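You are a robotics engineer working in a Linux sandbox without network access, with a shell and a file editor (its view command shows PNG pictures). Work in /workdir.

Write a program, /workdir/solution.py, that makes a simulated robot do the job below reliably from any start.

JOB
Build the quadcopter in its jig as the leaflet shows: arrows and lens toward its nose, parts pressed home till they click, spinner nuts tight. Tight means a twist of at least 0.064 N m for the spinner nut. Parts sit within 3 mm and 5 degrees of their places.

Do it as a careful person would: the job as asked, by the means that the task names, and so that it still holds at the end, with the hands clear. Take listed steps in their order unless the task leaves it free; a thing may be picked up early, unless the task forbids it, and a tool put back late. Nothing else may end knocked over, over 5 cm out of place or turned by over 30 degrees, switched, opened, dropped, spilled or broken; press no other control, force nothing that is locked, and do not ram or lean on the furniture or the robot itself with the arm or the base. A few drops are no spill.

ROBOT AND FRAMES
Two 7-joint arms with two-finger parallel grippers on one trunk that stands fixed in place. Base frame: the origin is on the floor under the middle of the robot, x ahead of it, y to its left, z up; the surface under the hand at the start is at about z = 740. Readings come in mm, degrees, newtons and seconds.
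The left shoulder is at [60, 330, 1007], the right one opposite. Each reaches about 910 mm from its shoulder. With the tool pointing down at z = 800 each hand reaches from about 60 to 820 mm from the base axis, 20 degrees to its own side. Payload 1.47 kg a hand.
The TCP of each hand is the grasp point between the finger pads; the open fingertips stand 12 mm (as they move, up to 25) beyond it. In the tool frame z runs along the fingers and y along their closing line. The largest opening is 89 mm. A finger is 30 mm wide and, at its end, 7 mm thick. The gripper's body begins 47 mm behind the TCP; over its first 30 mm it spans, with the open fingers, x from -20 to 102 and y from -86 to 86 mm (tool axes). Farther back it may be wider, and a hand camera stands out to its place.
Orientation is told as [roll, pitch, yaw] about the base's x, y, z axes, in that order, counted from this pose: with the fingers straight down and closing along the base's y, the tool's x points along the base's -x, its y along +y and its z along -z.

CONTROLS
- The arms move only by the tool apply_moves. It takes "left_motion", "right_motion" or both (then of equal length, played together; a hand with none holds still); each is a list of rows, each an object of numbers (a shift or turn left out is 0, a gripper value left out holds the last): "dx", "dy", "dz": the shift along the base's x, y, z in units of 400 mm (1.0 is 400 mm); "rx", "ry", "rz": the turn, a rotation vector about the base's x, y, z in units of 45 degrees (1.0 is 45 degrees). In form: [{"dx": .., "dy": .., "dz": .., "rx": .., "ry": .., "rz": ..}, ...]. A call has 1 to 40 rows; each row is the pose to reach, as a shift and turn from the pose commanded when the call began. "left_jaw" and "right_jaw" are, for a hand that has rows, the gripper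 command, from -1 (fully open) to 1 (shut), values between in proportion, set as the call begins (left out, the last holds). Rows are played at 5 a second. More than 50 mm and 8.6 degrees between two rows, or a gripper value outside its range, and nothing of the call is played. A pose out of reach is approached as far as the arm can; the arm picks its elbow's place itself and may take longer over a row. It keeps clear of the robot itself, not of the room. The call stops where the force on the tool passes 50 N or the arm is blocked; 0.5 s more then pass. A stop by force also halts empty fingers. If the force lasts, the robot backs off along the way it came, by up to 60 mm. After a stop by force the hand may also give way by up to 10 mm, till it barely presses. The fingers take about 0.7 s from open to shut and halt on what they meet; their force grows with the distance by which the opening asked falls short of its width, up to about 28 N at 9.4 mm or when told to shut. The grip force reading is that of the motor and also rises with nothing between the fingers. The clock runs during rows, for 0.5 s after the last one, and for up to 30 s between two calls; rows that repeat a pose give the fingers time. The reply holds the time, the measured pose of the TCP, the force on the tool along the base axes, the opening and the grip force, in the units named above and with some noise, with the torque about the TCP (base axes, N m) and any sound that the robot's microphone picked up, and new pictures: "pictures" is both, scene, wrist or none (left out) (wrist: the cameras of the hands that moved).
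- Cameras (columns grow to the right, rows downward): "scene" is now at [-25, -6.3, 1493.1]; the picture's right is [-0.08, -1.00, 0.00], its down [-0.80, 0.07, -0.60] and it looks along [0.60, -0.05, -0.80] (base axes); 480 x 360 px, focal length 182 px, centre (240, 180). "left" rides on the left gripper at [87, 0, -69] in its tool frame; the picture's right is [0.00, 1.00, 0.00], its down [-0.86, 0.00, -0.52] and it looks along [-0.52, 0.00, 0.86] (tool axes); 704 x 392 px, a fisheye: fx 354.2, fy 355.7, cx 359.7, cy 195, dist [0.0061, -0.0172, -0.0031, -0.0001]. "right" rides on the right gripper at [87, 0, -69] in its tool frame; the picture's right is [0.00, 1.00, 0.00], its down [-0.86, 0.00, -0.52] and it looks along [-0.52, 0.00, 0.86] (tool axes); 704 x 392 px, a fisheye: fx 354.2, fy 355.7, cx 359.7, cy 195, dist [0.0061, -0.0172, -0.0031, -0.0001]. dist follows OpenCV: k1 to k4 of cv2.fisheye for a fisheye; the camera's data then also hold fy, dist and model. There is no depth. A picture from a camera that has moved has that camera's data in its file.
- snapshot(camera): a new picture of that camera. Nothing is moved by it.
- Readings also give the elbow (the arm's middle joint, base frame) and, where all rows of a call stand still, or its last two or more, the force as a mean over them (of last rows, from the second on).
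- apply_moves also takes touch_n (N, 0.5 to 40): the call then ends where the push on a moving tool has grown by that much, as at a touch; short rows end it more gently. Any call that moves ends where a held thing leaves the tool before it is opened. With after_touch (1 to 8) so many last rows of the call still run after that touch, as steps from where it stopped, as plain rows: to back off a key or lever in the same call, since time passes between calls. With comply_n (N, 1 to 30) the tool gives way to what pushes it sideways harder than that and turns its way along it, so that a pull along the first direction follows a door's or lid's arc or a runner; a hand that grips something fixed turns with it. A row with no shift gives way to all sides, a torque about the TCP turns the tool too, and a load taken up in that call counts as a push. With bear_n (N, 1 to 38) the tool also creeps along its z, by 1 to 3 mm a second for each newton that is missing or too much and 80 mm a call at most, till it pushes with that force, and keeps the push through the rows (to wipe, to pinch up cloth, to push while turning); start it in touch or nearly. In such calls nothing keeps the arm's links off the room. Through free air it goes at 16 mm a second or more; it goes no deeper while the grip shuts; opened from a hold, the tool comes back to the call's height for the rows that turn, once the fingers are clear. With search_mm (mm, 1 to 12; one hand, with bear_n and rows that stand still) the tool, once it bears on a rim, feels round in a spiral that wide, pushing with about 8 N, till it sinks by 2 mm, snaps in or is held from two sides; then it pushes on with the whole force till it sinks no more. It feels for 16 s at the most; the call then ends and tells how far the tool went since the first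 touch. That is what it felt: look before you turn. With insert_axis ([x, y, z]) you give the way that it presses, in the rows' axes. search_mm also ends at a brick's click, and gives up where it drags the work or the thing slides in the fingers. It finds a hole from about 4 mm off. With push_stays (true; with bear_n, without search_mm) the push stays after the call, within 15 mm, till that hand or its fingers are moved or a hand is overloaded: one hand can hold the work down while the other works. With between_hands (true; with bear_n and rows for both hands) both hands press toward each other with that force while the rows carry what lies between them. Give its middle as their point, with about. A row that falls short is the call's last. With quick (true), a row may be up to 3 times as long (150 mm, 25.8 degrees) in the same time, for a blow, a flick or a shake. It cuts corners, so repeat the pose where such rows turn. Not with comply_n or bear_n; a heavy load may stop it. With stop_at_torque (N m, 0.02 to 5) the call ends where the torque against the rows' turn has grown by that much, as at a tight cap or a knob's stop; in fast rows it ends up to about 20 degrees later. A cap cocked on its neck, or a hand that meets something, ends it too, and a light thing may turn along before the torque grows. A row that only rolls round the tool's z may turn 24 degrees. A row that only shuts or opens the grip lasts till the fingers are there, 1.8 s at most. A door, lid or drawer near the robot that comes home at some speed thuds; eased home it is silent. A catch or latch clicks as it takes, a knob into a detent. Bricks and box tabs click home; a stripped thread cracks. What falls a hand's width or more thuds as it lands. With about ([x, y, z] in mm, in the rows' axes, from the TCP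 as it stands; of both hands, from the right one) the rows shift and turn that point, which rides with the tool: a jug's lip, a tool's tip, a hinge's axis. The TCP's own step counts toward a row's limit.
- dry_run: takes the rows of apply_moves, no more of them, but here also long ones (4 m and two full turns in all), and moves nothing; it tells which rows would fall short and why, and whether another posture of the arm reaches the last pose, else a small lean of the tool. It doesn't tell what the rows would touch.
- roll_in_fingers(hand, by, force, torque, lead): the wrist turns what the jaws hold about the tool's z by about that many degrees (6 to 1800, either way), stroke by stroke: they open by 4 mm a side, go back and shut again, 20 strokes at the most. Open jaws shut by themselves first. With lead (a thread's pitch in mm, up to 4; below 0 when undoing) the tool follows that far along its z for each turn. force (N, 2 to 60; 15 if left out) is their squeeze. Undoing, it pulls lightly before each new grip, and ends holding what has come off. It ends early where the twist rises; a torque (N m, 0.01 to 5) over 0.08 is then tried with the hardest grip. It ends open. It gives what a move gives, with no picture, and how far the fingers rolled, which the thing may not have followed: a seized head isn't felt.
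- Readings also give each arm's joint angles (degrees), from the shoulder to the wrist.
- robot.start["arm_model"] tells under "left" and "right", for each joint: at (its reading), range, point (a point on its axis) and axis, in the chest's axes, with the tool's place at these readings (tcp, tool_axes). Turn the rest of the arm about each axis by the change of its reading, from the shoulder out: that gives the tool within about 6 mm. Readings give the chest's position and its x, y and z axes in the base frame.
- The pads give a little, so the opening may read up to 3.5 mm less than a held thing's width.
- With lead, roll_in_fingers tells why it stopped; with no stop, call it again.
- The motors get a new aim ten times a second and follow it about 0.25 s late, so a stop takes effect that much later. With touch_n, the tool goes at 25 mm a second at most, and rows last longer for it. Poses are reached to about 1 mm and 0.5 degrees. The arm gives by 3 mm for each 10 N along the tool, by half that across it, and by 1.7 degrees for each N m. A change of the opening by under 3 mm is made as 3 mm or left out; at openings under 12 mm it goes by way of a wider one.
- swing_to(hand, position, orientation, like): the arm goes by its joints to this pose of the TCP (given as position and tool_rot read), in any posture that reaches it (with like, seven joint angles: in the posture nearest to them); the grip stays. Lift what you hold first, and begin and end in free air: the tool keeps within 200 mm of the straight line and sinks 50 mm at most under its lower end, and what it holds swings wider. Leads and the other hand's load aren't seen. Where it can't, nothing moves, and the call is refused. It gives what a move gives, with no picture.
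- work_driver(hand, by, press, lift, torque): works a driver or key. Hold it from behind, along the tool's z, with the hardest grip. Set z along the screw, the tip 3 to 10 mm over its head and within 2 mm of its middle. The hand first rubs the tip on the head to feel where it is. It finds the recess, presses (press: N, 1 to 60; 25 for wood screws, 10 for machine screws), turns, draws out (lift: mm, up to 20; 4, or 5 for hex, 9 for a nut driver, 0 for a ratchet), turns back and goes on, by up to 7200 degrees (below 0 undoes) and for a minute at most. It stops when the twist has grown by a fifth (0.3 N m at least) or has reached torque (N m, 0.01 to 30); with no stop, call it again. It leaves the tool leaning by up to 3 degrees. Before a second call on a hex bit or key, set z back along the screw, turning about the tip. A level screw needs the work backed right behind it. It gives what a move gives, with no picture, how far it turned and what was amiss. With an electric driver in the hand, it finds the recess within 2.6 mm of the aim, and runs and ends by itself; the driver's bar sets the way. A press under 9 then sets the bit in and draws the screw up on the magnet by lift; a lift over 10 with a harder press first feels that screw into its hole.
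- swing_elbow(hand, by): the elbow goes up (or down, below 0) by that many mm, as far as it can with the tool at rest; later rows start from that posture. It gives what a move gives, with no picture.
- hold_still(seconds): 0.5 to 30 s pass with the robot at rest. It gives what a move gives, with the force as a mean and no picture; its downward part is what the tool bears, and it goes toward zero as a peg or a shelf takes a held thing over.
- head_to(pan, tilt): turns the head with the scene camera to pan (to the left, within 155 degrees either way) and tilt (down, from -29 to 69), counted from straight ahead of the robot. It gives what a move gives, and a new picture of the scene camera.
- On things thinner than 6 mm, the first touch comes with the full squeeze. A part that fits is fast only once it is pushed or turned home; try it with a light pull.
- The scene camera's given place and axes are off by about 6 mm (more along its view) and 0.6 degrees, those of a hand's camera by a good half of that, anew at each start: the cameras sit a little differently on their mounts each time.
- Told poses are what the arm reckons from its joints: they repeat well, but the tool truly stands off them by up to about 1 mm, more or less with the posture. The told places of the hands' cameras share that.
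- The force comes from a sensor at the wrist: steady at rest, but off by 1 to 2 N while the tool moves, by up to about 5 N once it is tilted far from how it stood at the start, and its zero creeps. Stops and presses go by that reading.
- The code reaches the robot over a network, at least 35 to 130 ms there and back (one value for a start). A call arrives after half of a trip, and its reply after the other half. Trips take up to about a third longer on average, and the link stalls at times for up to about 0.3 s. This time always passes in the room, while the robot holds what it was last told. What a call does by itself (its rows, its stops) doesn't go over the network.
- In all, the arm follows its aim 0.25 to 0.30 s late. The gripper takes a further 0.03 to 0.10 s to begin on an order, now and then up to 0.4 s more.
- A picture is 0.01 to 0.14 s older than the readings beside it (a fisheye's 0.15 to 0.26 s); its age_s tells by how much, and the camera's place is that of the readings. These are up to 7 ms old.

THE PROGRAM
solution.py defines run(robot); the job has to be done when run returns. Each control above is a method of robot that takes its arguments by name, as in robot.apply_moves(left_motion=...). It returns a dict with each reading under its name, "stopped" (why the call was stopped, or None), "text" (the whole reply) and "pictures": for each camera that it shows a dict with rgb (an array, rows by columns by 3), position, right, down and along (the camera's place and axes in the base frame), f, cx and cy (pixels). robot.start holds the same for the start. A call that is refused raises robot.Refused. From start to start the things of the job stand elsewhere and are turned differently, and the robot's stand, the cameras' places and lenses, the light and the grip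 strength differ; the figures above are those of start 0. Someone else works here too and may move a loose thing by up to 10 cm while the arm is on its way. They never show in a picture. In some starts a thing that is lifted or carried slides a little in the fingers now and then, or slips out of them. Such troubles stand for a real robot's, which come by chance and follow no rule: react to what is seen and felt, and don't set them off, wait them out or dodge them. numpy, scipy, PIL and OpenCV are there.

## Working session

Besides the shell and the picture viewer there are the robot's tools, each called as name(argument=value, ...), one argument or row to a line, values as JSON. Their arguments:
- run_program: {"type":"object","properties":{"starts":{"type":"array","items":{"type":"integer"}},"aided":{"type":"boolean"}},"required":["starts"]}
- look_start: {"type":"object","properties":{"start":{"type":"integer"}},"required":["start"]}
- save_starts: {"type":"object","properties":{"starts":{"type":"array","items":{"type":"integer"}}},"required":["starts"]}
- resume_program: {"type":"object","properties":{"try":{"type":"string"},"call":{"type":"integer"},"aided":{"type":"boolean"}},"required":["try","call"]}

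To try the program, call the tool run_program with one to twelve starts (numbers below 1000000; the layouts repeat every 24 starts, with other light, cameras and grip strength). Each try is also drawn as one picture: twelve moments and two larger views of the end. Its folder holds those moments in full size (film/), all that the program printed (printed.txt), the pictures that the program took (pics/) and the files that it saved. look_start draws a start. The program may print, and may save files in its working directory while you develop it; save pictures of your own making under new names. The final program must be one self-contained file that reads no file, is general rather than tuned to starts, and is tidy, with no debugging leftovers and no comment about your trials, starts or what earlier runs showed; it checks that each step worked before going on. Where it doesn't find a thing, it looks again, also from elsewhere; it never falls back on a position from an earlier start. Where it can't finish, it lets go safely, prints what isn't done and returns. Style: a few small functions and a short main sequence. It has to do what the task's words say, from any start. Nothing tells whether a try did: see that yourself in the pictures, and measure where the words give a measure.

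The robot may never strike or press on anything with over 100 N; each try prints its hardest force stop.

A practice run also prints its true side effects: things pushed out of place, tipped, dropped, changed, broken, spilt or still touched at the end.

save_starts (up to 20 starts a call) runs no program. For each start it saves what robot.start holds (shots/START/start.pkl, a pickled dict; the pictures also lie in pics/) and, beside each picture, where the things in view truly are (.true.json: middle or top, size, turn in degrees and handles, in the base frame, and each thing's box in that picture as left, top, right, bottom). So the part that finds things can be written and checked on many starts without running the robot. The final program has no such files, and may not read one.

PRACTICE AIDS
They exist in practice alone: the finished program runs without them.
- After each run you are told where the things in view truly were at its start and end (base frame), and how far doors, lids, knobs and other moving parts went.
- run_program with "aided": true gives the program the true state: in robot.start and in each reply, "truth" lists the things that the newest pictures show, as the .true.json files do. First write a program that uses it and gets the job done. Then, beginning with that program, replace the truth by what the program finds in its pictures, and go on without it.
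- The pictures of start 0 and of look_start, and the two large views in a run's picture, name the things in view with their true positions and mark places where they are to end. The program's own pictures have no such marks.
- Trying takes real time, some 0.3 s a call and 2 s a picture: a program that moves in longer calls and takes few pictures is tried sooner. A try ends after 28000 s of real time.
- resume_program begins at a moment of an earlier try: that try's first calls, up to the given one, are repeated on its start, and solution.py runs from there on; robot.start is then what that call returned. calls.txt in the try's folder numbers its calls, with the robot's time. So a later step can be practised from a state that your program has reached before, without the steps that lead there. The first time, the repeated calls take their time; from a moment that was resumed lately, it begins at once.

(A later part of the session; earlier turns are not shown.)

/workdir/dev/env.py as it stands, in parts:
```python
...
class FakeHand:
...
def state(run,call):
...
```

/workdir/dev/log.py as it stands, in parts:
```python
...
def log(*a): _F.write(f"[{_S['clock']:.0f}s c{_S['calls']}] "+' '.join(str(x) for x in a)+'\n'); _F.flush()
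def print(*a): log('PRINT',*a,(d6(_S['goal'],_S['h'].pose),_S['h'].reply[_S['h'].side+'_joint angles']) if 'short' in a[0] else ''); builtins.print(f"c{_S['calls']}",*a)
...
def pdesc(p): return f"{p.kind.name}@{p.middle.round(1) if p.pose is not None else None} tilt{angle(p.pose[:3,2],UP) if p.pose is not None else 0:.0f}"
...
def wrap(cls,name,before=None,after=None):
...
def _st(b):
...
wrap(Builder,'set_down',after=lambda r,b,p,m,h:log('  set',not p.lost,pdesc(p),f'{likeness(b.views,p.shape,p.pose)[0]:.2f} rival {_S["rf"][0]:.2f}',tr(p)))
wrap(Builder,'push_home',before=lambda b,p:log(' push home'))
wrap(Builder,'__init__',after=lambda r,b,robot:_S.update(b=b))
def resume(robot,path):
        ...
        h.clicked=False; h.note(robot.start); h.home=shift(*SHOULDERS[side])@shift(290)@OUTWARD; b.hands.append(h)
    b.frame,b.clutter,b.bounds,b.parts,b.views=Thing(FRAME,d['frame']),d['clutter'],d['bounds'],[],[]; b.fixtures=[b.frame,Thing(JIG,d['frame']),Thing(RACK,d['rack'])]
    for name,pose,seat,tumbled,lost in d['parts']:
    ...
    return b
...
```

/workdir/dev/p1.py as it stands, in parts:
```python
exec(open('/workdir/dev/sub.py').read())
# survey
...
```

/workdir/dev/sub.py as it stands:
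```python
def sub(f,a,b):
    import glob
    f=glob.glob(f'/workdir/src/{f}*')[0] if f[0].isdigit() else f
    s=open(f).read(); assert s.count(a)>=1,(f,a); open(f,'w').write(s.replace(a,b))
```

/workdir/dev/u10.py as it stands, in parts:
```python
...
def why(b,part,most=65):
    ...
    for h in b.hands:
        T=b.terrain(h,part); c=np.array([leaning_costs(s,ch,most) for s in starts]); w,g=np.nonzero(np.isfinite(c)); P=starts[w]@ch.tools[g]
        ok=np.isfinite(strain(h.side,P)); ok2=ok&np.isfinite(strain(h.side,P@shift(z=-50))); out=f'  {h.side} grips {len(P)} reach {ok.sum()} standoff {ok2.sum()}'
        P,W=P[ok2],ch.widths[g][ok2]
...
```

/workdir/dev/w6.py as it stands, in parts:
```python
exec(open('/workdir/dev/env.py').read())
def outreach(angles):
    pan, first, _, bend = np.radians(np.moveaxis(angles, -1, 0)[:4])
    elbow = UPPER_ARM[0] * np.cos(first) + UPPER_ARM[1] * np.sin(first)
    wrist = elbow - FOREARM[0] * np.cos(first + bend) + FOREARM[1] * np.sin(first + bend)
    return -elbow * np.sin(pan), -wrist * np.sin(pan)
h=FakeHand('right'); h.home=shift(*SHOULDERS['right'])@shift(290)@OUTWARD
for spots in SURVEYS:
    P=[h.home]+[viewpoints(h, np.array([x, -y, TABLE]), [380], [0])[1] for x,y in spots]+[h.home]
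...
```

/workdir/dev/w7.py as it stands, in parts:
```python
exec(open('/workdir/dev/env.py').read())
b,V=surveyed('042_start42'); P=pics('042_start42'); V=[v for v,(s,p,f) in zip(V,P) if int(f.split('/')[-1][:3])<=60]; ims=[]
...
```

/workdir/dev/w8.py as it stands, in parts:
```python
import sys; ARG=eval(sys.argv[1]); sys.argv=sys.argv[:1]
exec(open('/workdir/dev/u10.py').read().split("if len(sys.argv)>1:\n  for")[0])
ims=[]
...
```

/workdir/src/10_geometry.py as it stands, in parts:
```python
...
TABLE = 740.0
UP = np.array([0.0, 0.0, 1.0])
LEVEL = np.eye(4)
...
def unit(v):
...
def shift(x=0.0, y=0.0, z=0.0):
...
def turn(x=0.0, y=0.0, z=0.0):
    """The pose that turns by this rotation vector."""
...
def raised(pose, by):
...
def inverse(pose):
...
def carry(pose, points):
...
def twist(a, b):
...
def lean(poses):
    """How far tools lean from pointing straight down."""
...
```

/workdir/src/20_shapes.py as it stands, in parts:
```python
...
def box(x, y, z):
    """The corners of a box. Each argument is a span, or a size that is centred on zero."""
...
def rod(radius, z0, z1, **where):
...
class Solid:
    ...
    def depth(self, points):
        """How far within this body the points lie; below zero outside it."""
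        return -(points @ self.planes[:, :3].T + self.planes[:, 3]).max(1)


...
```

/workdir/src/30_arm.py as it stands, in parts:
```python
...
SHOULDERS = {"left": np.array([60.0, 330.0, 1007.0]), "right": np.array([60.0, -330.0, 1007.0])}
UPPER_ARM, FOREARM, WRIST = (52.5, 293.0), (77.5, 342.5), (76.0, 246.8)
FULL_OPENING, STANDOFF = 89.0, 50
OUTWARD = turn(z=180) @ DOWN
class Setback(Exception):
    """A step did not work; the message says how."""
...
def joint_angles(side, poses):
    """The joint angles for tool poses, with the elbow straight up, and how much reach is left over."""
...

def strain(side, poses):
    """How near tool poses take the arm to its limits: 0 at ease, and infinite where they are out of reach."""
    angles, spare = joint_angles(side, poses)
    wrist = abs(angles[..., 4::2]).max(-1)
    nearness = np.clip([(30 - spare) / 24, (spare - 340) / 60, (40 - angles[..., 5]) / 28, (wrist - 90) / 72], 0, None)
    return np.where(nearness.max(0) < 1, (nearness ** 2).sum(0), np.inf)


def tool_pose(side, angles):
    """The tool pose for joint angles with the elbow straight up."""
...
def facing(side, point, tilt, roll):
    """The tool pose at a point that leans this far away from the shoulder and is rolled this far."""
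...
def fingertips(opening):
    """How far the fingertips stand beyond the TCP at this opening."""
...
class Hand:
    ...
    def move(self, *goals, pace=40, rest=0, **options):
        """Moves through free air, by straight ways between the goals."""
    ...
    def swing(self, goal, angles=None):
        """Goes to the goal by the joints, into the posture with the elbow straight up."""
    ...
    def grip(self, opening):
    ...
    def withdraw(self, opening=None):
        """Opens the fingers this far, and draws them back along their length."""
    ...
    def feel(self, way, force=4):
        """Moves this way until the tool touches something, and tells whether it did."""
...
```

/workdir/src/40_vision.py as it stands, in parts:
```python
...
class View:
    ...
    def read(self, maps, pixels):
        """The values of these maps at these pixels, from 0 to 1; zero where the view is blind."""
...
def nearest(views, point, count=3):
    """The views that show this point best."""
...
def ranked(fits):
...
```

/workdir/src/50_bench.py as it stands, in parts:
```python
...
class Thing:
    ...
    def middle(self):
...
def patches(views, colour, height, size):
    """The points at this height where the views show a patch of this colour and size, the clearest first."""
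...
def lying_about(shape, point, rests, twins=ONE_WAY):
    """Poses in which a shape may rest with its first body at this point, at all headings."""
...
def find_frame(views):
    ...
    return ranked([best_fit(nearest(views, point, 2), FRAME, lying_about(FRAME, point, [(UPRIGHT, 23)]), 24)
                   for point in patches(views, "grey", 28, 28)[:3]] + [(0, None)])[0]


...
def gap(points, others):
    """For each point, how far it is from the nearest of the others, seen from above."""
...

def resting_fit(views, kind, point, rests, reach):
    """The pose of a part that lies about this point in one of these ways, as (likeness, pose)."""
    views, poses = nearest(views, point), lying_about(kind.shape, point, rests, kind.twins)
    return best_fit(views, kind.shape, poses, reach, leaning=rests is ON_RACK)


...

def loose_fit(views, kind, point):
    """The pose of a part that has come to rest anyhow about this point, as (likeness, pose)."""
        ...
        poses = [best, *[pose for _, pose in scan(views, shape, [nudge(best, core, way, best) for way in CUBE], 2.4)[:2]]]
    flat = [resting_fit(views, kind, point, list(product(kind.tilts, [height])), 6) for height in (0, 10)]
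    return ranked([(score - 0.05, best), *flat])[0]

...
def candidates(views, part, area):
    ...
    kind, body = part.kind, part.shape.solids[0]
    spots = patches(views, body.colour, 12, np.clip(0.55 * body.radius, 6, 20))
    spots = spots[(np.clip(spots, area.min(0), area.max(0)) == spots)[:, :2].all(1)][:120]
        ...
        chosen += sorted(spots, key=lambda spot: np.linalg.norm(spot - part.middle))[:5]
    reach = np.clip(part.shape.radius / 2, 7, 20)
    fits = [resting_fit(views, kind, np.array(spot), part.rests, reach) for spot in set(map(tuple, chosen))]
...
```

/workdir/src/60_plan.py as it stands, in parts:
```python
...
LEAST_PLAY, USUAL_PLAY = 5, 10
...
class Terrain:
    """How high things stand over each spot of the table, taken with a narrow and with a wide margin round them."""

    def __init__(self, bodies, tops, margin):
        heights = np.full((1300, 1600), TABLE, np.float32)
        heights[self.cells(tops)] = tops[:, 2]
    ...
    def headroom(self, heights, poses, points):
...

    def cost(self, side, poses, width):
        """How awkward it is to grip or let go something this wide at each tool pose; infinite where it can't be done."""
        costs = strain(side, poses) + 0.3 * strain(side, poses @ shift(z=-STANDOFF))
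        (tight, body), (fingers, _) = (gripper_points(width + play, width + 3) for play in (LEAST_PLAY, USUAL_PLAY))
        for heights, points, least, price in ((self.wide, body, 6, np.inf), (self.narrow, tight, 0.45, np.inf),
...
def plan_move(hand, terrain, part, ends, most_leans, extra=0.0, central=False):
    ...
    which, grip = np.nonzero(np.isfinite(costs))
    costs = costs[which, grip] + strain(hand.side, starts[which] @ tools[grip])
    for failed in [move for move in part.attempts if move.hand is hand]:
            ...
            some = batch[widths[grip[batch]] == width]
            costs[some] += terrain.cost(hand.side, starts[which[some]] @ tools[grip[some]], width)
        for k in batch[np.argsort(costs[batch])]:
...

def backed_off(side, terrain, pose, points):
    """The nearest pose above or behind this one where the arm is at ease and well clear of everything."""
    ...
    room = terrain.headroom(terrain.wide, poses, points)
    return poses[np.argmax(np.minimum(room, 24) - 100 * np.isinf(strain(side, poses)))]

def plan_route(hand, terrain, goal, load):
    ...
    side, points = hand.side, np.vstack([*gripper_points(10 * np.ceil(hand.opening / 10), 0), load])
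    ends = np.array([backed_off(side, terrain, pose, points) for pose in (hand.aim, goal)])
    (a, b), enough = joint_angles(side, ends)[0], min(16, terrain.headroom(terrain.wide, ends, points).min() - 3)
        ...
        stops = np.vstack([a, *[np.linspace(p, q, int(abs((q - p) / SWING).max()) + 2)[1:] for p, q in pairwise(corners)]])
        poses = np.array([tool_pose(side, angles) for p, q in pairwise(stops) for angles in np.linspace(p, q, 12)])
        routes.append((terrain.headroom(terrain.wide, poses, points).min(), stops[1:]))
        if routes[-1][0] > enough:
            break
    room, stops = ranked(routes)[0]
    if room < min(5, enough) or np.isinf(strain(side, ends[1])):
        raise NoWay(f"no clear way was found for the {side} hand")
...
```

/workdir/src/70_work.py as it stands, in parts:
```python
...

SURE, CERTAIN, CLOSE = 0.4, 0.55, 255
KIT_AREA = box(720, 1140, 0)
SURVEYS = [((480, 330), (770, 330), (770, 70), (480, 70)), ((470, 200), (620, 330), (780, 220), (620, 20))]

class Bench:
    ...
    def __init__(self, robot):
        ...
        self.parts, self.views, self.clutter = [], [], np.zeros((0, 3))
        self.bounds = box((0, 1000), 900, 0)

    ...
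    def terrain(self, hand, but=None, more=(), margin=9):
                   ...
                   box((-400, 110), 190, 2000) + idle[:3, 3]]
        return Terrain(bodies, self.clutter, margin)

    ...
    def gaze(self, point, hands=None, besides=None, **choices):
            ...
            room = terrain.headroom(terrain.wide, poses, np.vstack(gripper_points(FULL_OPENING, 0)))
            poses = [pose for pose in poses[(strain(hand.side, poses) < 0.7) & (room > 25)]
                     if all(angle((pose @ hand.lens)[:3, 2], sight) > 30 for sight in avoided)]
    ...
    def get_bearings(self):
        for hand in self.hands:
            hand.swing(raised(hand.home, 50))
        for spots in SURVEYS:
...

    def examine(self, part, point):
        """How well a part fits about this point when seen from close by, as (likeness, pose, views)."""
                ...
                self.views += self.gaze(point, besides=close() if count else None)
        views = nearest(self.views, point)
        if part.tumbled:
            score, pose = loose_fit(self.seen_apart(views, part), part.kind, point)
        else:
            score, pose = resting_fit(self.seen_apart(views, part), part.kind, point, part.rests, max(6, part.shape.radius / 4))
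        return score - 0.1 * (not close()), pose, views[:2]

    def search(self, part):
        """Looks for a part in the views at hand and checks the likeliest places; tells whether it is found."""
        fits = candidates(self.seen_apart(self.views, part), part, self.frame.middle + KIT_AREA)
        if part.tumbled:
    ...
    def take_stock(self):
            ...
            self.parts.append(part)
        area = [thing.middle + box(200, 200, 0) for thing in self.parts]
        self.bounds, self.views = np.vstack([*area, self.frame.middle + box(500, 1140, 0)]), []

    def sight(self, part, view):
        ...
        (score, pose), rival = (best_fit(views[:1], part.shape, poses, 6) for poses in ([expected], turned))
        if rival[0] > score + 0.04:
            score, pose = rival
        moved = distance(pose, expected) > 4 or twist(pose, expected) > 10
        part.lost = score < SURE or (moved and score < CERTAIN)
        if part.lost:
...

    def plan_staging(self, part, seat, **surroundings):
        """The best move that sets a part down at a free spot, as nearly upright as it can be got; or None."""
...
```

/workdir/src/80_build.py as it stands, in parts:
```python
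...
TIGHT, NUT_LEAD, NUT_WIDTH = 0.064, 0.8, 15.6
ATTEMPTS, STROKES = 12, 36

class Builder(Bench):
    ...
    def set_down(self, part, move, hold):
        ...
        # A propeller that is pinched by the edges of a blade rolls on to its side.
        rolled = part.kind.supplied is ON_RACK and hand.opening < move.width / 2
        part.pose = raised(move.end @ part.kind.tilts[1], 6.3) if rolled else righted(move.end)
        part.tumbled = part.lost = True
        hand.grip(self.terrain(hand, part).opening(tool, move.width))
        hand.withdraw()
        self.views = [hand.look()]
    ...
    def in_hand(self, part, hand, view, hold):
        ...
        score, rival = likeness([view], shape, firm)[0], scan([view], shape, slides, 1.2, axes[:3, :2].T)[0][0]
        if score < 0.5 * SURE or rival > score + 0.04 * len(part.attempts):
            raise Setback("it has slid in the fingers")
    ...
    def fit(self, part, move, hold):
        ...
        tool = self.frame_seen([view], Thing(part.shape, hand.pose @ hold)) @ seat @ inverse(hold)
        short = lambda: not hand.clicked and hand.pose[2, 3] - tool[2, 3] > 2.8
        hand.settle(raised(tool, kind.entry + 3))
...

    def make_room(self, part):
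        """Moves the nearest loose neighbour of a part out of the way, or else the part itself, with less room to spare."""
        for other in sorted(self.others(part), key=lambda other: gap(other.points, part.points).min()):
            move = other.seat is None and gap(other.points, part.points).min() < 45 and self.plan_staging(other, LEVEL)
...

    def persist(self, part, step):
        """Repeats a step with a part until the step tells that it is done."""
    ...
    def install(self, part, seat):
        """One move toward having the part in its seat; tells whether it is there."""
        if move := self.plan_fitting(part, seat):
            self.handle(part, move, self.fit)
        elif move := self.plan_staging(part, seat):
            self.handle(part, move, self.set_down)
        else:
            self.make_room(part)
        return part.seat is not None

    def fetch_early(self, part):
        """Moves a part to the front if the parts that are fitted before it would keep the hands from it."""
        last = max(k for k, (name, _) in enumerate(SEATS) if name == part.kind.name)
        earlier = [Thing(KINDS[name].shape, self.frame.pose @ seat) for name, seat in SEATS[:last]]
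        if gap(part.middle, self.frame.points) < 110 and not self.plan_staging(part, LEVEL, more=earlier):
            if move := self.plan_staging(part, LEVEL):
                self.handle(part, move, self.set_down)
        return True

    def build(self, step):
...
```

```bash
cd /workdir; python dev/w8.py "[('042_start37',938,519,-195),('042_start37',844,549,-178)]"; dev/lg 042_start37 372 392 | cut -c1-170; dev/lg 042_start37 408 419 | cut -c1-170; dev/lg 042_start37 455 470 | cut -c1-170; dev/lg 042_start37 545 600 | grep -v "sight" | cut -c1-170 | head -24
```

```text
042_start37 green propeller [ 518.59 -195.86  744.46   -1.04   -0.68   66.71] [615.38  20.14 739.03]
  left grips 2976 reach 2198 standoff 2080 | w13.0 lean 1-60 body 31 narrow 42 fingers 0.4 both 0
  right grips 2976 reach 2976 standoff 2960 | w13.0 lean 1-60 body 42 narrow 44 fingers 0.4 both 0
042_start37 green propeller [ 549.33 -178.31  744.24   -2.16   -1.9    82.33] [615.38  20.14 739.03]
  left grips 2656 reach 1778 standoff 1708 | w13.0 lean 3-60 body 40 narrow 42 fingers -0.3 both 0
  right grips 2656 reach 2656 standoff 2656 | w13.0 lean 3-60 body 40 narrow 42 fingers -0.3 both 0
c372] close True 39.7 [400.1 221.6 767.2] F[-0.1 -0.6 0.1] w40.0
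c378] in hand [-0.5 0.6 0 0 0.2 -0.2] 0.87 rival 0.57 [616.1 20.7 805.5] truth[617 20 805] yaw-90.0 tilt0
c378] frame [-0.5 0.8 0.1 0 0 0 ]
c383] feel True [610.1 19.7 809.6] F[-0.7 -0.2 1 ] w40.0
c385] press ([12], np.float64(-0.1)) {'search_mm': 4} False (12, np.float64(8.3)) [608.3 20.9 808.8] F[1.3 -3.2 0.7] w40.0
c387] press ([12], np.float64(-0.1)) {'search_mm': 4} False (12, np.float64(12.0)) [608.6 19.4 808.6] F[-1.2 0.7 0.7] w40.0
c412] in hand [-1.6 0.8 0 0 0.7 -0.1] 0.84 rival 0.53 [617.2 20.8 805.7] truth[618 20 805] yaw-90.0 tilt0
c412] frame [-0.1 0.4 0.1 0 0 0 ]
c414] feel True [609 19.8 807.8] F[-0.6 -0.5 0.9] w40.0
c416] heard snap
c417] press ((16, 20, 24), np.float64(-0.1)) {} True (20, np.float64(20.4)) [608 20.5 806.3] F[2.8 -2.2 1.1] w40.0
c417] withdraw; from aim [-1.4 0.7 -13.2]
c419] INSTALL receiver@[460.3 70.9 749 ] tilt0 seat [-50 0 28] call 417
c419] move fit receiver@[460.3 70.9 749 ] tilt0 left lean 0>0 w18 cost1.3 end [665.4 20.1 767 ] tilt0 tip [-5 0 6]
c455] close True 17.5 [465.3 70.1 771.7] F[0 0.6 0.9] w17.9
c462] in hand [0.6 0.2 0.1 0 -0.2 0 ] 0.81 rival 0.62 [665.7 19.3 793.3] truth[665 20 794] yaw-90.0 tilt1
c462] frame [-0.6 -0.4 0 0 0 0 ]
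c465] feel True [669.8 20 807 ] F[-0.3 0.2 1.1] w17.9
c467] press ([12], np.float64(0.5)) {'search_mm': 4} False (12, np.float64(6.4)) [669.9 19.6 806.8] F[-1.3 3 2.2] w17.9
c469] press ([12], np.float64(0.5)) {'search_mm': 4} False (12, np.float64(9.0)) [670.3 22.5 806.7] F[2.4 -0.3 1.3] w17.9
c547] feel True [667.9 20 800.8] F[0.1 -0.4 0.7] w17.9
c548] heard snap
c549] press ((16, 20, 24), np.float64(0.5)) {} True (16, np.float64(13.5)) [667.6 20.4 799.3] F[-0.6 -0.1 3.5] w17.9
c549] withdraw; from aim [-0.4 -0.2 -7.3]
c551] INSTALL camera@[440.7 148 750.4] tilt0 seat [50 0 28] call 549
c551] move fit camera@[440.7 148 750.4] tilt0 right lean 0>0 w19 cost1.8 end [565.4 20.2 767.1] tilt0 tip [5 0 6.5]
c564] feel False [442.3 148.8 771.2] F[0 0.9 0 ] w27.2
c565] close True 18.8 [442.3 148.9 771.4] F[-0.1 0.9 0.4] w19.2
c570] in hand [-0.5 0.3 0.1 0 0.8 0 ] 0.27 rival 0.22 [562 20.4 794.4] truth[562 20 794] yaw-91.0 tilt0
c570] frame [-0.6 -0.1 0.1 0 0 0.1]
c572] feel True [558.3 19.8 800.6] F[0 0.4 0.6] w19.2
c573] heard snap
c574] press ((16, 20, 24), np.float64(-0.1)) {} True (16, np.float64(15.6)) [557.9 19.4 799.2] F[2.5 1.5 1.4] w19.2
c574] withdraw; from aim [-0.6 -0.3 -7.3]
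c576] INSTALL deck@[567 190 755.6] tilt0 seat [-12 0 53.5] call 574
c576] move fit deck@[567 190 755.6] tilt0 left lean 0>0 w50 cost0.6 end [627.4 20.2 792.5] tilt0 tip [0 0 -4.5]
c587] feel False [568 190.1 769.2] F[0 0.1 0.1] w60.1
c588] close True 50.0 [568 190.1 769.4] F[0 0.1 0.1] w50.1
c594] in hand [-0.9 0.3 0.5 0 0.6 -0.3] 0.84 rival 0.73 [626.7 20.1 816.8] 
c594] frame [0 -0.1 0.1 0 0 0.1]
c596] feel False [629 19.7 813.7] F[-1.3 1 3.4] w50.1
c598] heard snap
c599] press ((16, 20, 24), np.float64(-0.1)) {} True (20, np.float64(19.6)) [627.9 20.1 812.6] F[0.6 0.1 2.7] w50.1
c599] withdraw; from aim [-0.5 -0.3 -10.3]Traceback (most recent call last):
  File "/workdir/dev/w8.py", line 6, in <module>
    R=runviews(run); V=[R[k]() for k in R if k<=c+6][-5:]; v=nearest(V,part.middle)[0]
                                                             ~~~~~~~~~~~~~~~~~~~~~~^^^
IndexError: list index out of range
```

```bash
cd /workdir; cat > dev/p2.py <<'E'
exec(open('/workdir/dev/sub.py').read())
# --- arm model
sub('30','''def strain(side, poses):
    """How near tool poses take the arm to its limits: 0 at ease, and infinite where they are out of reach."""
    angles, spare = joint_angles(side, poses)
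    wrist = abs(angles[..., 4::2]).max(-1)
    nearness = np.clip([(30 - spare) / 24, (spare - 340) / 60, (40 - angles[..., 5]) / 28, (wrist - 90) / 72], 0, None)
    return np.where(nearness.max(0) < 1, (nearness ** 2).sum(0), np.inf)
''','''def outreach(angles):
    """How far the housings of the elbow and the wrist stand out sideways beyond the shoulder."""
    pan, first, _, bend = np.radians(np.moveaxis(angles, -1, 0)[:4])
    elbow = UPPER_ARM[0] * np.cos(first) + UPPER_ARM[1] * np.sin(first)
    wrist = elbow - FOREARM[0] * np.cos(first + bend) + FOREARM[1] * np.sin(first + bend)
    return np.maximum(145 - elbow * np.sin(pan), 115 - wrist * np.sin(pan))
''')
sub('60','''    """How high things stand over each spot of the table, taken with a narrow and with a wide margin round them."""

    def __init__(self, bodies, tops, margin):
''','''    """The room that one arm has: sideways, and over each spot of the table with a narrow and with a wide margin."""

    def __init__(self, side, elbow_room, bodies, tops, margin):
        self.side, self.elbow_room = side, elbow_room
''')
sub('60','''    def cost(self, side, poses, width):
        """How awkward it is to grip or let go something this wide at each tool pose; infinite where it can't be done."""
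        costs = strain(side, poses) + 0.3 * strain(side, poses @ shift(z=-STANDOFF))
''','''    def strain(self, poses):
        """How near tool poses take the arm to its limits: 0 at ease, and infinite where they are out of reach."""
        angles, spare = joint_angles(self.side, poses)
        nearness = np.clip([(30 - spare) / 24, (spare - 340) / 60, (outreach(angles) - self.elbow_room + 20) / 20,
                            (40 - angles[..., 5]) / 28, (abs(angles[..., 4::2]).max(-1) - 90) / 72], 0, None)
        return np.where(nearness.max(0) < 1, (nearness ** 2).sum(0), np.inf)

    def cost(self, poses, width):
        """How awkward it is to grip or let go something this wide at each tool pose; infinite where it can't be done."""
        costs = self.strain(poses) + 0.3 * self.strain(poses @ shift(z=-STANDOFF))
''')
sub('60','strain(hand.side, starts[which] @ tools[grip])','terrain.strain(starts[which] @ tools[grip])')
sub('60','terrain.cost(hand.side, ','terrain.cost(')
sub('80','terrain.cost(hand.side, ','terrain.cost(')
sub('60','def backed_off(side, terrain, pose, points):','def backed_off(terrain, pose, points):')
sub('60','np.isinf(strain(side, poses)))]','np.isinf(terrain.strain(poses)))]')
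sub('60','backed_off(side, terrain, pose, points) for','backed_off(terrain, pose, points) for')
sub('60','''        poses = np.array([tool_pose(side, angles) for p, q in pairwise(stops) for angles in np.linspace(p, q, 12)])
        routes.append((terrain.headroom(terrain.wide, poses, points).min(), stops[1:]))
''','''        passed = np.vstack([np.linspace(p, q, 12) for p, q in pairwise(stops)])
        room = terrain.headroom(terrain.wide, np.array([tool_pose(side, angles) for angles in passed]), points)
        routes.append((min(room.min(), 17 + max(terrain.elbow_room, outreach(a)) - outreach(passed).max()), stops[1:]))
''')
sub('60','np.isinf(strain(side, ends[1]))','np.isinf(terrain.strain(ends[1]))')
sub('70','(strain(hand.side, poses) < 0.7)','(terrain.strain(poses) < 0.7)')
sub('70','KIT_AREA = box(720, 1140, 0)\n','# The hands keep to this area about the frame. A wall may stand just beyond it.\nKIT_AREA = box(720, 1200, 0)\n')
sub('70','part, self.frame.middle + KIT_AREA)','part, self.frame.middle + 0.95 * KIT_AREA)')
sub('70','box((0, 1000), 900, 0)','box((0, 1000), 960, 0)')
sub('70','return Terrain(bodies, self.clutter, margin)','''elbow_room = (left if hand.side == "left" else -right) + 20 - abs(SHOULDERS[hand.side][1])
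        return Terrain(hand.side, elbow_room, bodies, self.clutter, margin)''')
sub('70','''        area = [thing.middle + box(200, 200, 0) for thing in self.parts]
        self.bounds, self.views = np.vstack([*area, self.frame.middle + box(500, 1140, 0)]), []
''','''        self.views = []
''')
sub('70','(770, 70), (480, 70)), ((470, 200), (620, 330), (780, 220), (620, 20))]','(770, 70), (550, 70)), ((560, 200), (620, 330), (780, 220), (620, 20))]')
sub('70','hand.swing(raised(hand.home, 50))','hand.swing(shift(130, 0, 50) @ hand.home)')
# --- finding
sub('50','patches(views, "grey", 28, 28)[:3]','patches(views, "grey", 28, 28)[:8]')
sub('50','np.clip(0.55 * body.radius, 6, 20)','np.clip(0.55 * body.radius, 6, 32)')
sub('50','np.clip(part.shape.radius / 2, 7, 20)','np.clip(part.shape.radius / 2, 7, 24)')
sub('50','''def resting_fit(views, kind, point, rests, reach):
    """The pose of a part that lies about this point in one of these ways, as (likeness, pose)."""
    views, poses = nearest(views, point), lying_about(kind.shape, point, rests, kind.twins)
''','''def resting_fit(views, kind, point, rests, reach, ground=0):
    """The pose of a part that lies about this point in one of these ways, as (likeness, pose)."""
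    ways = [(tilt, max(height, ground)) for tilt, height in rests]
    views, poses = nearest(views, point), lying_about(kind.shape, point, ways, kind.twins)
''')
sub('50','def loose_fit(views, kind, point):','def loose_fit(views, kind, point, ground):')
sub('50','''    flat = [resting_fit(views, kind, point, list(product(kind.tilts, [height])), 6) for height in (0, 10)]
    return ranked([(score - 0.05, best), *flat])[0]''','''    return ranked([(score - 0.05, best), resting_fit(views, kind, point, list(product(kind.tilts, [0])), 6, ground(point))])[0]''')
sub('70','''    def examine(self, part, point):''','''    def ground(self, points):
        """How high the plate is that lies under each point: the jig's, the rack's, or none."""
        plates = [(thing.shape.solids[0], carry(inverse(thing.pose), points)) for thing in self.fixtures[1:]]
        return np.max([plate.corners[:, 2].max() * (plate.depth(at * (1, 1, 0) + UP) > 0) for plate, at in plates], 0)

    def examine(self, part, point):''')
sub('20','return -(points @ self.planes[:, :3].T + self.planes[:, 3]).max(1)','return -(points @ self.planes[:, :3].T + self.planes[:, 3]).max(-1)')
sub('70','''        views = nearest(self.views, point)
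        if part.tumbled:
            score, pose = loose_fit(self.seen_apart(views, part), part.kind, point)
        else:
            score, pose = resting_fit(self.seen_apart(views, part), part.kind, point, part.rests, max(6, part.shape.radius / 4))
        return score - 0.1 * (not close()), pose, views[:2]
''','''        views, reach = nearest(self.views, point), max(6, part.shape.radius / 4)
        if part.tumbled:
            score, pose = loose_fit(self.seen_apart(views, part), part.kind, point, self.ground)
        else:
            score, pose = resting_fit(self.seen_apart(views, part), part.kind, point, part.rests, reach, self.ground(point))
        points = carry(pose, part.shape.corners)
        sunk = np.percentile(TABLE + self.ground(points) - points[:, 2], 98)
        return score - 0.1 * (not close()), raised(pose, np.clip(sunk, 0, 3)), views[:2]
''')
sub('70','''        if rival[0] > score + 0.04:
            score, pose = rival
''','''        if rival[0] > score + 0.04:
            score, pose = rival
        pose = min((pose @ twin for twin in part.kind.twins), key=lambda same: twist(same, expected))
''')
# --- building
sub('80','ATTEMPTS, STROKES = 12, 36','ATTEMPTS, STROKES = 16, 36')
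sub('80','hand.opening < move.width / 2','hand.opening < move.width - 7')
sub('80','hand.pose[2, 3] - tool[2, 3] > 2.8','hand.pose[2, 3] - tool[2, 3] > max(2.8, kind.entry / 2)')
sub('80','''        if score < 0.5 * SURE or rival > score + 0.04 * len(part.attempts):''','''        if max(rival, 0.5 * SURE) > score + 0.04 * len(part.attempts):''')
sub('60','''def backed_off(''','''def plan_push(hand, before, after, part, way):
    """The best tool pose from which the shut fingers push a part this way, as (cost, hand, pose, way)."""
    turns = np.array([turn(z=aside) @ facing(hand.side, part.middle, tilt, roll) @ shift(z=-fingertips(0)) for aside, tilt, roll
                      in product(range(-60, 61, 20), (5, 20, 32, 45), range(-90, 91, 30))])[:, :3, :3]
    tips = box(30.6, 14 + LEAST_PLAY, 0) + fingertips(0) * UP
    corners = tips @ turns.transpose(0, 2, 1)
    behind = (part.points @ unit(way)).min() - part.middle @ unit(way) - (corners @ unit(way)).max(1) + corners.mean(1) @ unit(way)
    poses = np.tile(LEVEL, (3, len(turns), 1, 1))
    poses[..., :3, :3] = turns
    poses[..., :3, 3] = part.middle - corners.mean(1) + (behind - np.array([[3], [8], [13]]))[..., None] * unit(way)
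    poses[..., 2, 3] = part.points[:, 2].min() + 2 - corners[..., 2].min(1)
    poses, askew = poses.reshape(-1, 4, 4), np.tile(np.ptp(corners[..., 2], axis=1), 3)
    costs = (askew / 10) ** 2 + before.cost(poses, 0) + np.max([after.cost(shift(*way * share) @ poses, 0) for share in (0.3, 0.65, 1)], 0)
    return costs.min(), hand, poses[costs.argmin()], way


def backed_off(''')
sub('70','''    def plan_staging(self''','''    def plan_pushing(self, part):
        """A push that slides a part over clear table to where it can be gripped, as (hand, tool pose, way); or None."""
        pushes = []
        for hand in self.hands:
            before, after = self.terrain(hand), self.terrain(hand, part)
            for way in rod(PUSH, 0, 0, sides=12)[:12]:
                passed = np.array([shift(*way * share) @ part.pose for share in (0.3, 0.6, 0.9)])
                if after.headroom(after.narrow, passed, part.shape.surface).min() > -2:
                    pushes.append(plan_push(hand, before, after, part, way))
        pushes = sorted((push for push in pushes if np.isfinite(push[0])), key=lambda push: push[0] + push[3][0] / PUSH)
        for _, hand, tool, way in pushes[:6]:
            start, part.pose = part.pose, shift(*0.85 * way) @ part.pose
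            move, part.pose = self.plan_staging(part, LEVEL), start
            if move:
                return hand, tool, way
        return pushes[0][1:] if pushes else None

    def plan_staging(self''')
sub('70','SURE, CERTAIN, CLOSE = 0.4, 0.55, 255','SURE, CERTAIN, CLOSE, PUSH = 0.4, 0.55, 255, 55')
sub('80','''        """Moves the nearest loose neighbour of a part out of the way, or else the part itself, with less room to spare."""
''','''        """Frees a part that can't be gripped: moves a neighbour away, grips with less room to spare, or pushes it clear."""
''')
sub('80','''        part.lost = True
        raise Setback("no way to grip it was found")
''','''        push, part.lost = self.plan_pushing(part), True
        if not push:
            raise Setback("no way to grip it was found")
        self.push_clear(part, *push)
''')
sub('80','''    def make_room(self, part):''','''    def push_clear(self, part, hand, tool, way):
        """Slides a part over the table with the shut fingers."""
        hand.grip(0)
        self.travel(hand, tool @ shift(z=-STANDOFF))
        hand.feel(tool[:3, 3] - hand.pose[:3, 3])
        part.pose, part.lost, part.tumbled = shift(*0.85 * way) @ part.pose, True, True
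        hand.feel(way, 8)
        hand.withdraw()

    def make_room(self, part):''')
sub('80','''        push, part.lost = self.plan_pushing(part), True
        if not push:
            raise Setback("no way to grip it was found")
        self.push_clear(part, *push)
''','''        if push := self.plan_pushing(part):
            return self.push_clear(part, *push)
        part.lost = True
        raise Setback("no way to grip it was found")
''')
sub('80','''        if move := self.plan_fitting(part, seat):
            self.handle(part, move, self.fit)
        elif move := self.plan_staging(part, seat):
            self.handle(part, move, self.set_down)
        else:
            self.make_room(part)
        return part.seat is not None
''','''        if move := self.plan_fitting(part, seat):
            self.handle(part, move, self.fit)
        else:
            self.stage(part, seat)
        return part.seat is not None
''')
sub('80','''    def persist(self, part, step):''','''    def stage(self, part, seat):
        """One move toward having the part upright at a handy spot."""
        if move := self.plan_staging(part, seat):
            self.handle(part, move, self.set_down)
        else:
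            self.make_room(part)

    def persist(self, part, step):''')
sub('80','''        """Moves a part to the front if the parts that are fitted before it would keep the hands from it."""
''','''        """Moves a part if the parts that are fitted before it would keep the hands from it; tells whether it may stay."""
''')
sub('80','''        if gap(part.middle, self.frame.points) < 110 and not self.plan_staging(part, LEVEL, more=earlier):
            if move := self.plan_staging(part, LEVEL):
                self.handle(part, move, self.set_down)
        return True
''','''        if gap(part.middle, self.frame.points) > 90 or self.plan_staging(part, LEVEL, more=earlier):
            return True
        self.stage(part, LEVEL)
        return False
''')
sub('/workdir/dev/env.py',"d['clutter'],d['bounds'],[],[]","d['clutter'],d['frame'][:3,3]+KIT_AREA,[],[]")
sub('/workdir/dev/u10.py',"strain(h.side,","T.strain(")
sub('/workdir/dev/log.py',"wrap(Builder,'push_home'","wrap(Builder,'push_clear',before=lambda b,p,h,t,w:log(' PUSH',pdesc(p),h.side,t[:3,3],t[:3,2],w))\nwrap(Builder,'fetch_early',before=lambda b,p:_st(b))\nwrap(Builder,'push_home'")
E
python dev/p2.py; dev/build.sh dev/log.py; cat > dev/w9.py <<'E'
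exec(open('/workdir/dev/env.py').read())
for run,c,x,y in [('042_start39',305,841,103),('042_start45',335,774,396),('042_start37',938,519,-195),('042_start43',865,522,-381)]:
    b=state(run,c); part=min(b.parts,key=lambda p:np.linalg.norm(p.middle[:2]-(x,y))); t0=time.time()
    m=b.plan_staging(part,LEVEL); print(run,m and (m.hand.side,m.cost,lean(m.start@m.grip),(m.start@m.grip)[:3,2]))
    p=b.plan_pushing(part); print('  ',p and (p[0].side,p[1][:3,3],p[1][:3,2],p[1][:3,1],p[2]),part.middle,round(time.time()-t0,1))
for spots in SURVEYS:
    h=FakeHand('right'); h.home=shift(*SHOULDERS['right'])@shift(290)@OUTWARD
    P=[h.home]+[viewpoints(h, np.array([x, -y, TABLE]), [380], [0])[1] for x,y in spots]+[h.home]
    Q=joint_angles('right',np.array(P))[0]; print([outreach(np.linspace(a,b,20)).max().round() for a,b in pairwise(Q)])
E
python dev/w9.py
```

```text
1852 /workdir/solution.py
042_start39 None
   ('left', array([866.92, 127.11, 767.86]), array([ 0.51, -0.15, -0.85]), array([ 0.81, -0.24,  0.53]), array([-47.63, -27.5 ,   0.  ])) [841.85 101.78 744.2 ] 1.1
042_start45 None
   ('left', array([757.85, 350.54, 766.08]), array([ 0.64,  0.3 , -0.71]), array([-0.64, -0.3 , -0.71]), array([ 0., 55.,  0.])) [773.55 396.57 749.  ] 2.4
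042_start37 None
   ('right', array([ 479.73, -267.73,  775.44]), array([ 0.08,  0.33, -0.94]), array([ 0.73, -0.66, -0.17]), array([27.5 , 47.63,  0.  ])) [ 518.52 -195.82  748.46] 1.1
042_start43 ('right', 3.705964397128699, 10.000000294277651, array([-0.  ,  0.17, -0.98]))
   ('right', array([ 553.49, -401.36,  767.29]), array([ 0.05,  0.07, -1.  ]), array([-0.59, -0.8 , -0.09]), array([-47.63,  27.5 ,   0.  ])) [ 522.37 -380.93  747.8 ] 1.4
[145.0, 145.0, 145.0, 148.0, 163.0]
[158.0, 157.0, 145.0, 122.0, 157.0]
```

```bash
cd /workdir; ls; ls dev; wc -l src/*.py; cat dev/build.sh; ls runs | tail -5
```

```text
dev
pics
runs
shots
solution.py
src
start0
v
ba.py
build.sh
cal1.pkl
cal_0.pkl
cal_1.pkl
cal_10.pkl
cal_11.pkl
cal_1b.pkl
cal_2.pkl
cal_3.pkl
cal_4.pkl
cal_5.pkl
cal_6.pkl
cal_7.pkl
cal_8.pkl
cal_9.pkl
data.py
env.py
l
last.sh
lg
lib0.py
lib1.py
log.py
m1.py
m2.py
m3.py
m4.py
meas.py
mont.py
p1.py
p2.py
res.sh
sky_0.pkl
sky_1.pkl
sky_10.pkl
sky_11.pkl
sky_2.pkl
sky_3.pkl
sky_4.pkl
sky_5.pkl
sky_6.pkl
sky_7.pkl
sky_8.pkl
sky_9.pkl
stock.py
sub.py
summ.py
t1.py
t2.py
t3.py
t4.py
t5.py
t6.py
t7.py
t8.py
t9.py
u1.py
u10.py
u11.py
u2.py
u3.py
u4.py
u4f.py
u5.py
u6.py
u7.py
u8.py
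u9.py
vis.py
w1.py
w2.py
w3.py
w4.py
w5.py
w6.py
w7.py
w8.py
w9.py
world_0.pkl
world_1.pkl
world_10.pkl
world_11.pkl
world_2.pkl
world_3.pkl
world_4.pkl
world_5.pkl
world_6.pkl
world_7.pkl
world_8.pkl
world_9.pkl
x1.py
x2.py
x3.py
x4.py
x_survey.py
xlib.py
y1.py
y2.py
y3.py
  106 src/10_geometry.py
  114 src/20_shapes.py
  124 src/25_parts.py
  213 src/30_arm.py
  304 src/40_vision.py
  163 src/50_bench.py
  199 src/60_plan.py
  250 src/70_work.py
  278 src/80_build.py
 1751 total
#!/bin/bash
# build.sh [extra files...] : concatenates src and the given dev files into solution.py, and checks that it loads
cd /workdir; cat src/*.py "$@" > solution.py; mkdir -p /tmp/chk; cd /tmp/chk
python - <<'P'
import runpy,symtable,builtins
g=runpy.run_path('/workdir/solution.py'); assert callable(g['run'])
def walk(t):
    for s in t.get_symbols():
        if s.is_global() and s.is_referenced() and s.get_name() not in g and not hasattr(builtins,s.get_name()) and s.get_name()!='RESUME' and t.get_name()!='top': print('UNDEFINED',s.get_name(),'in',t.get_name())
    for c in t.get_children(): walk(c)
walk(symtable.symtable(open('/workdir/solution.py').read(),'s','exec'))
P
wc -l /workdir/solution.py
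042_start40
042_start41
042_start42
042_start43
042_start45
```

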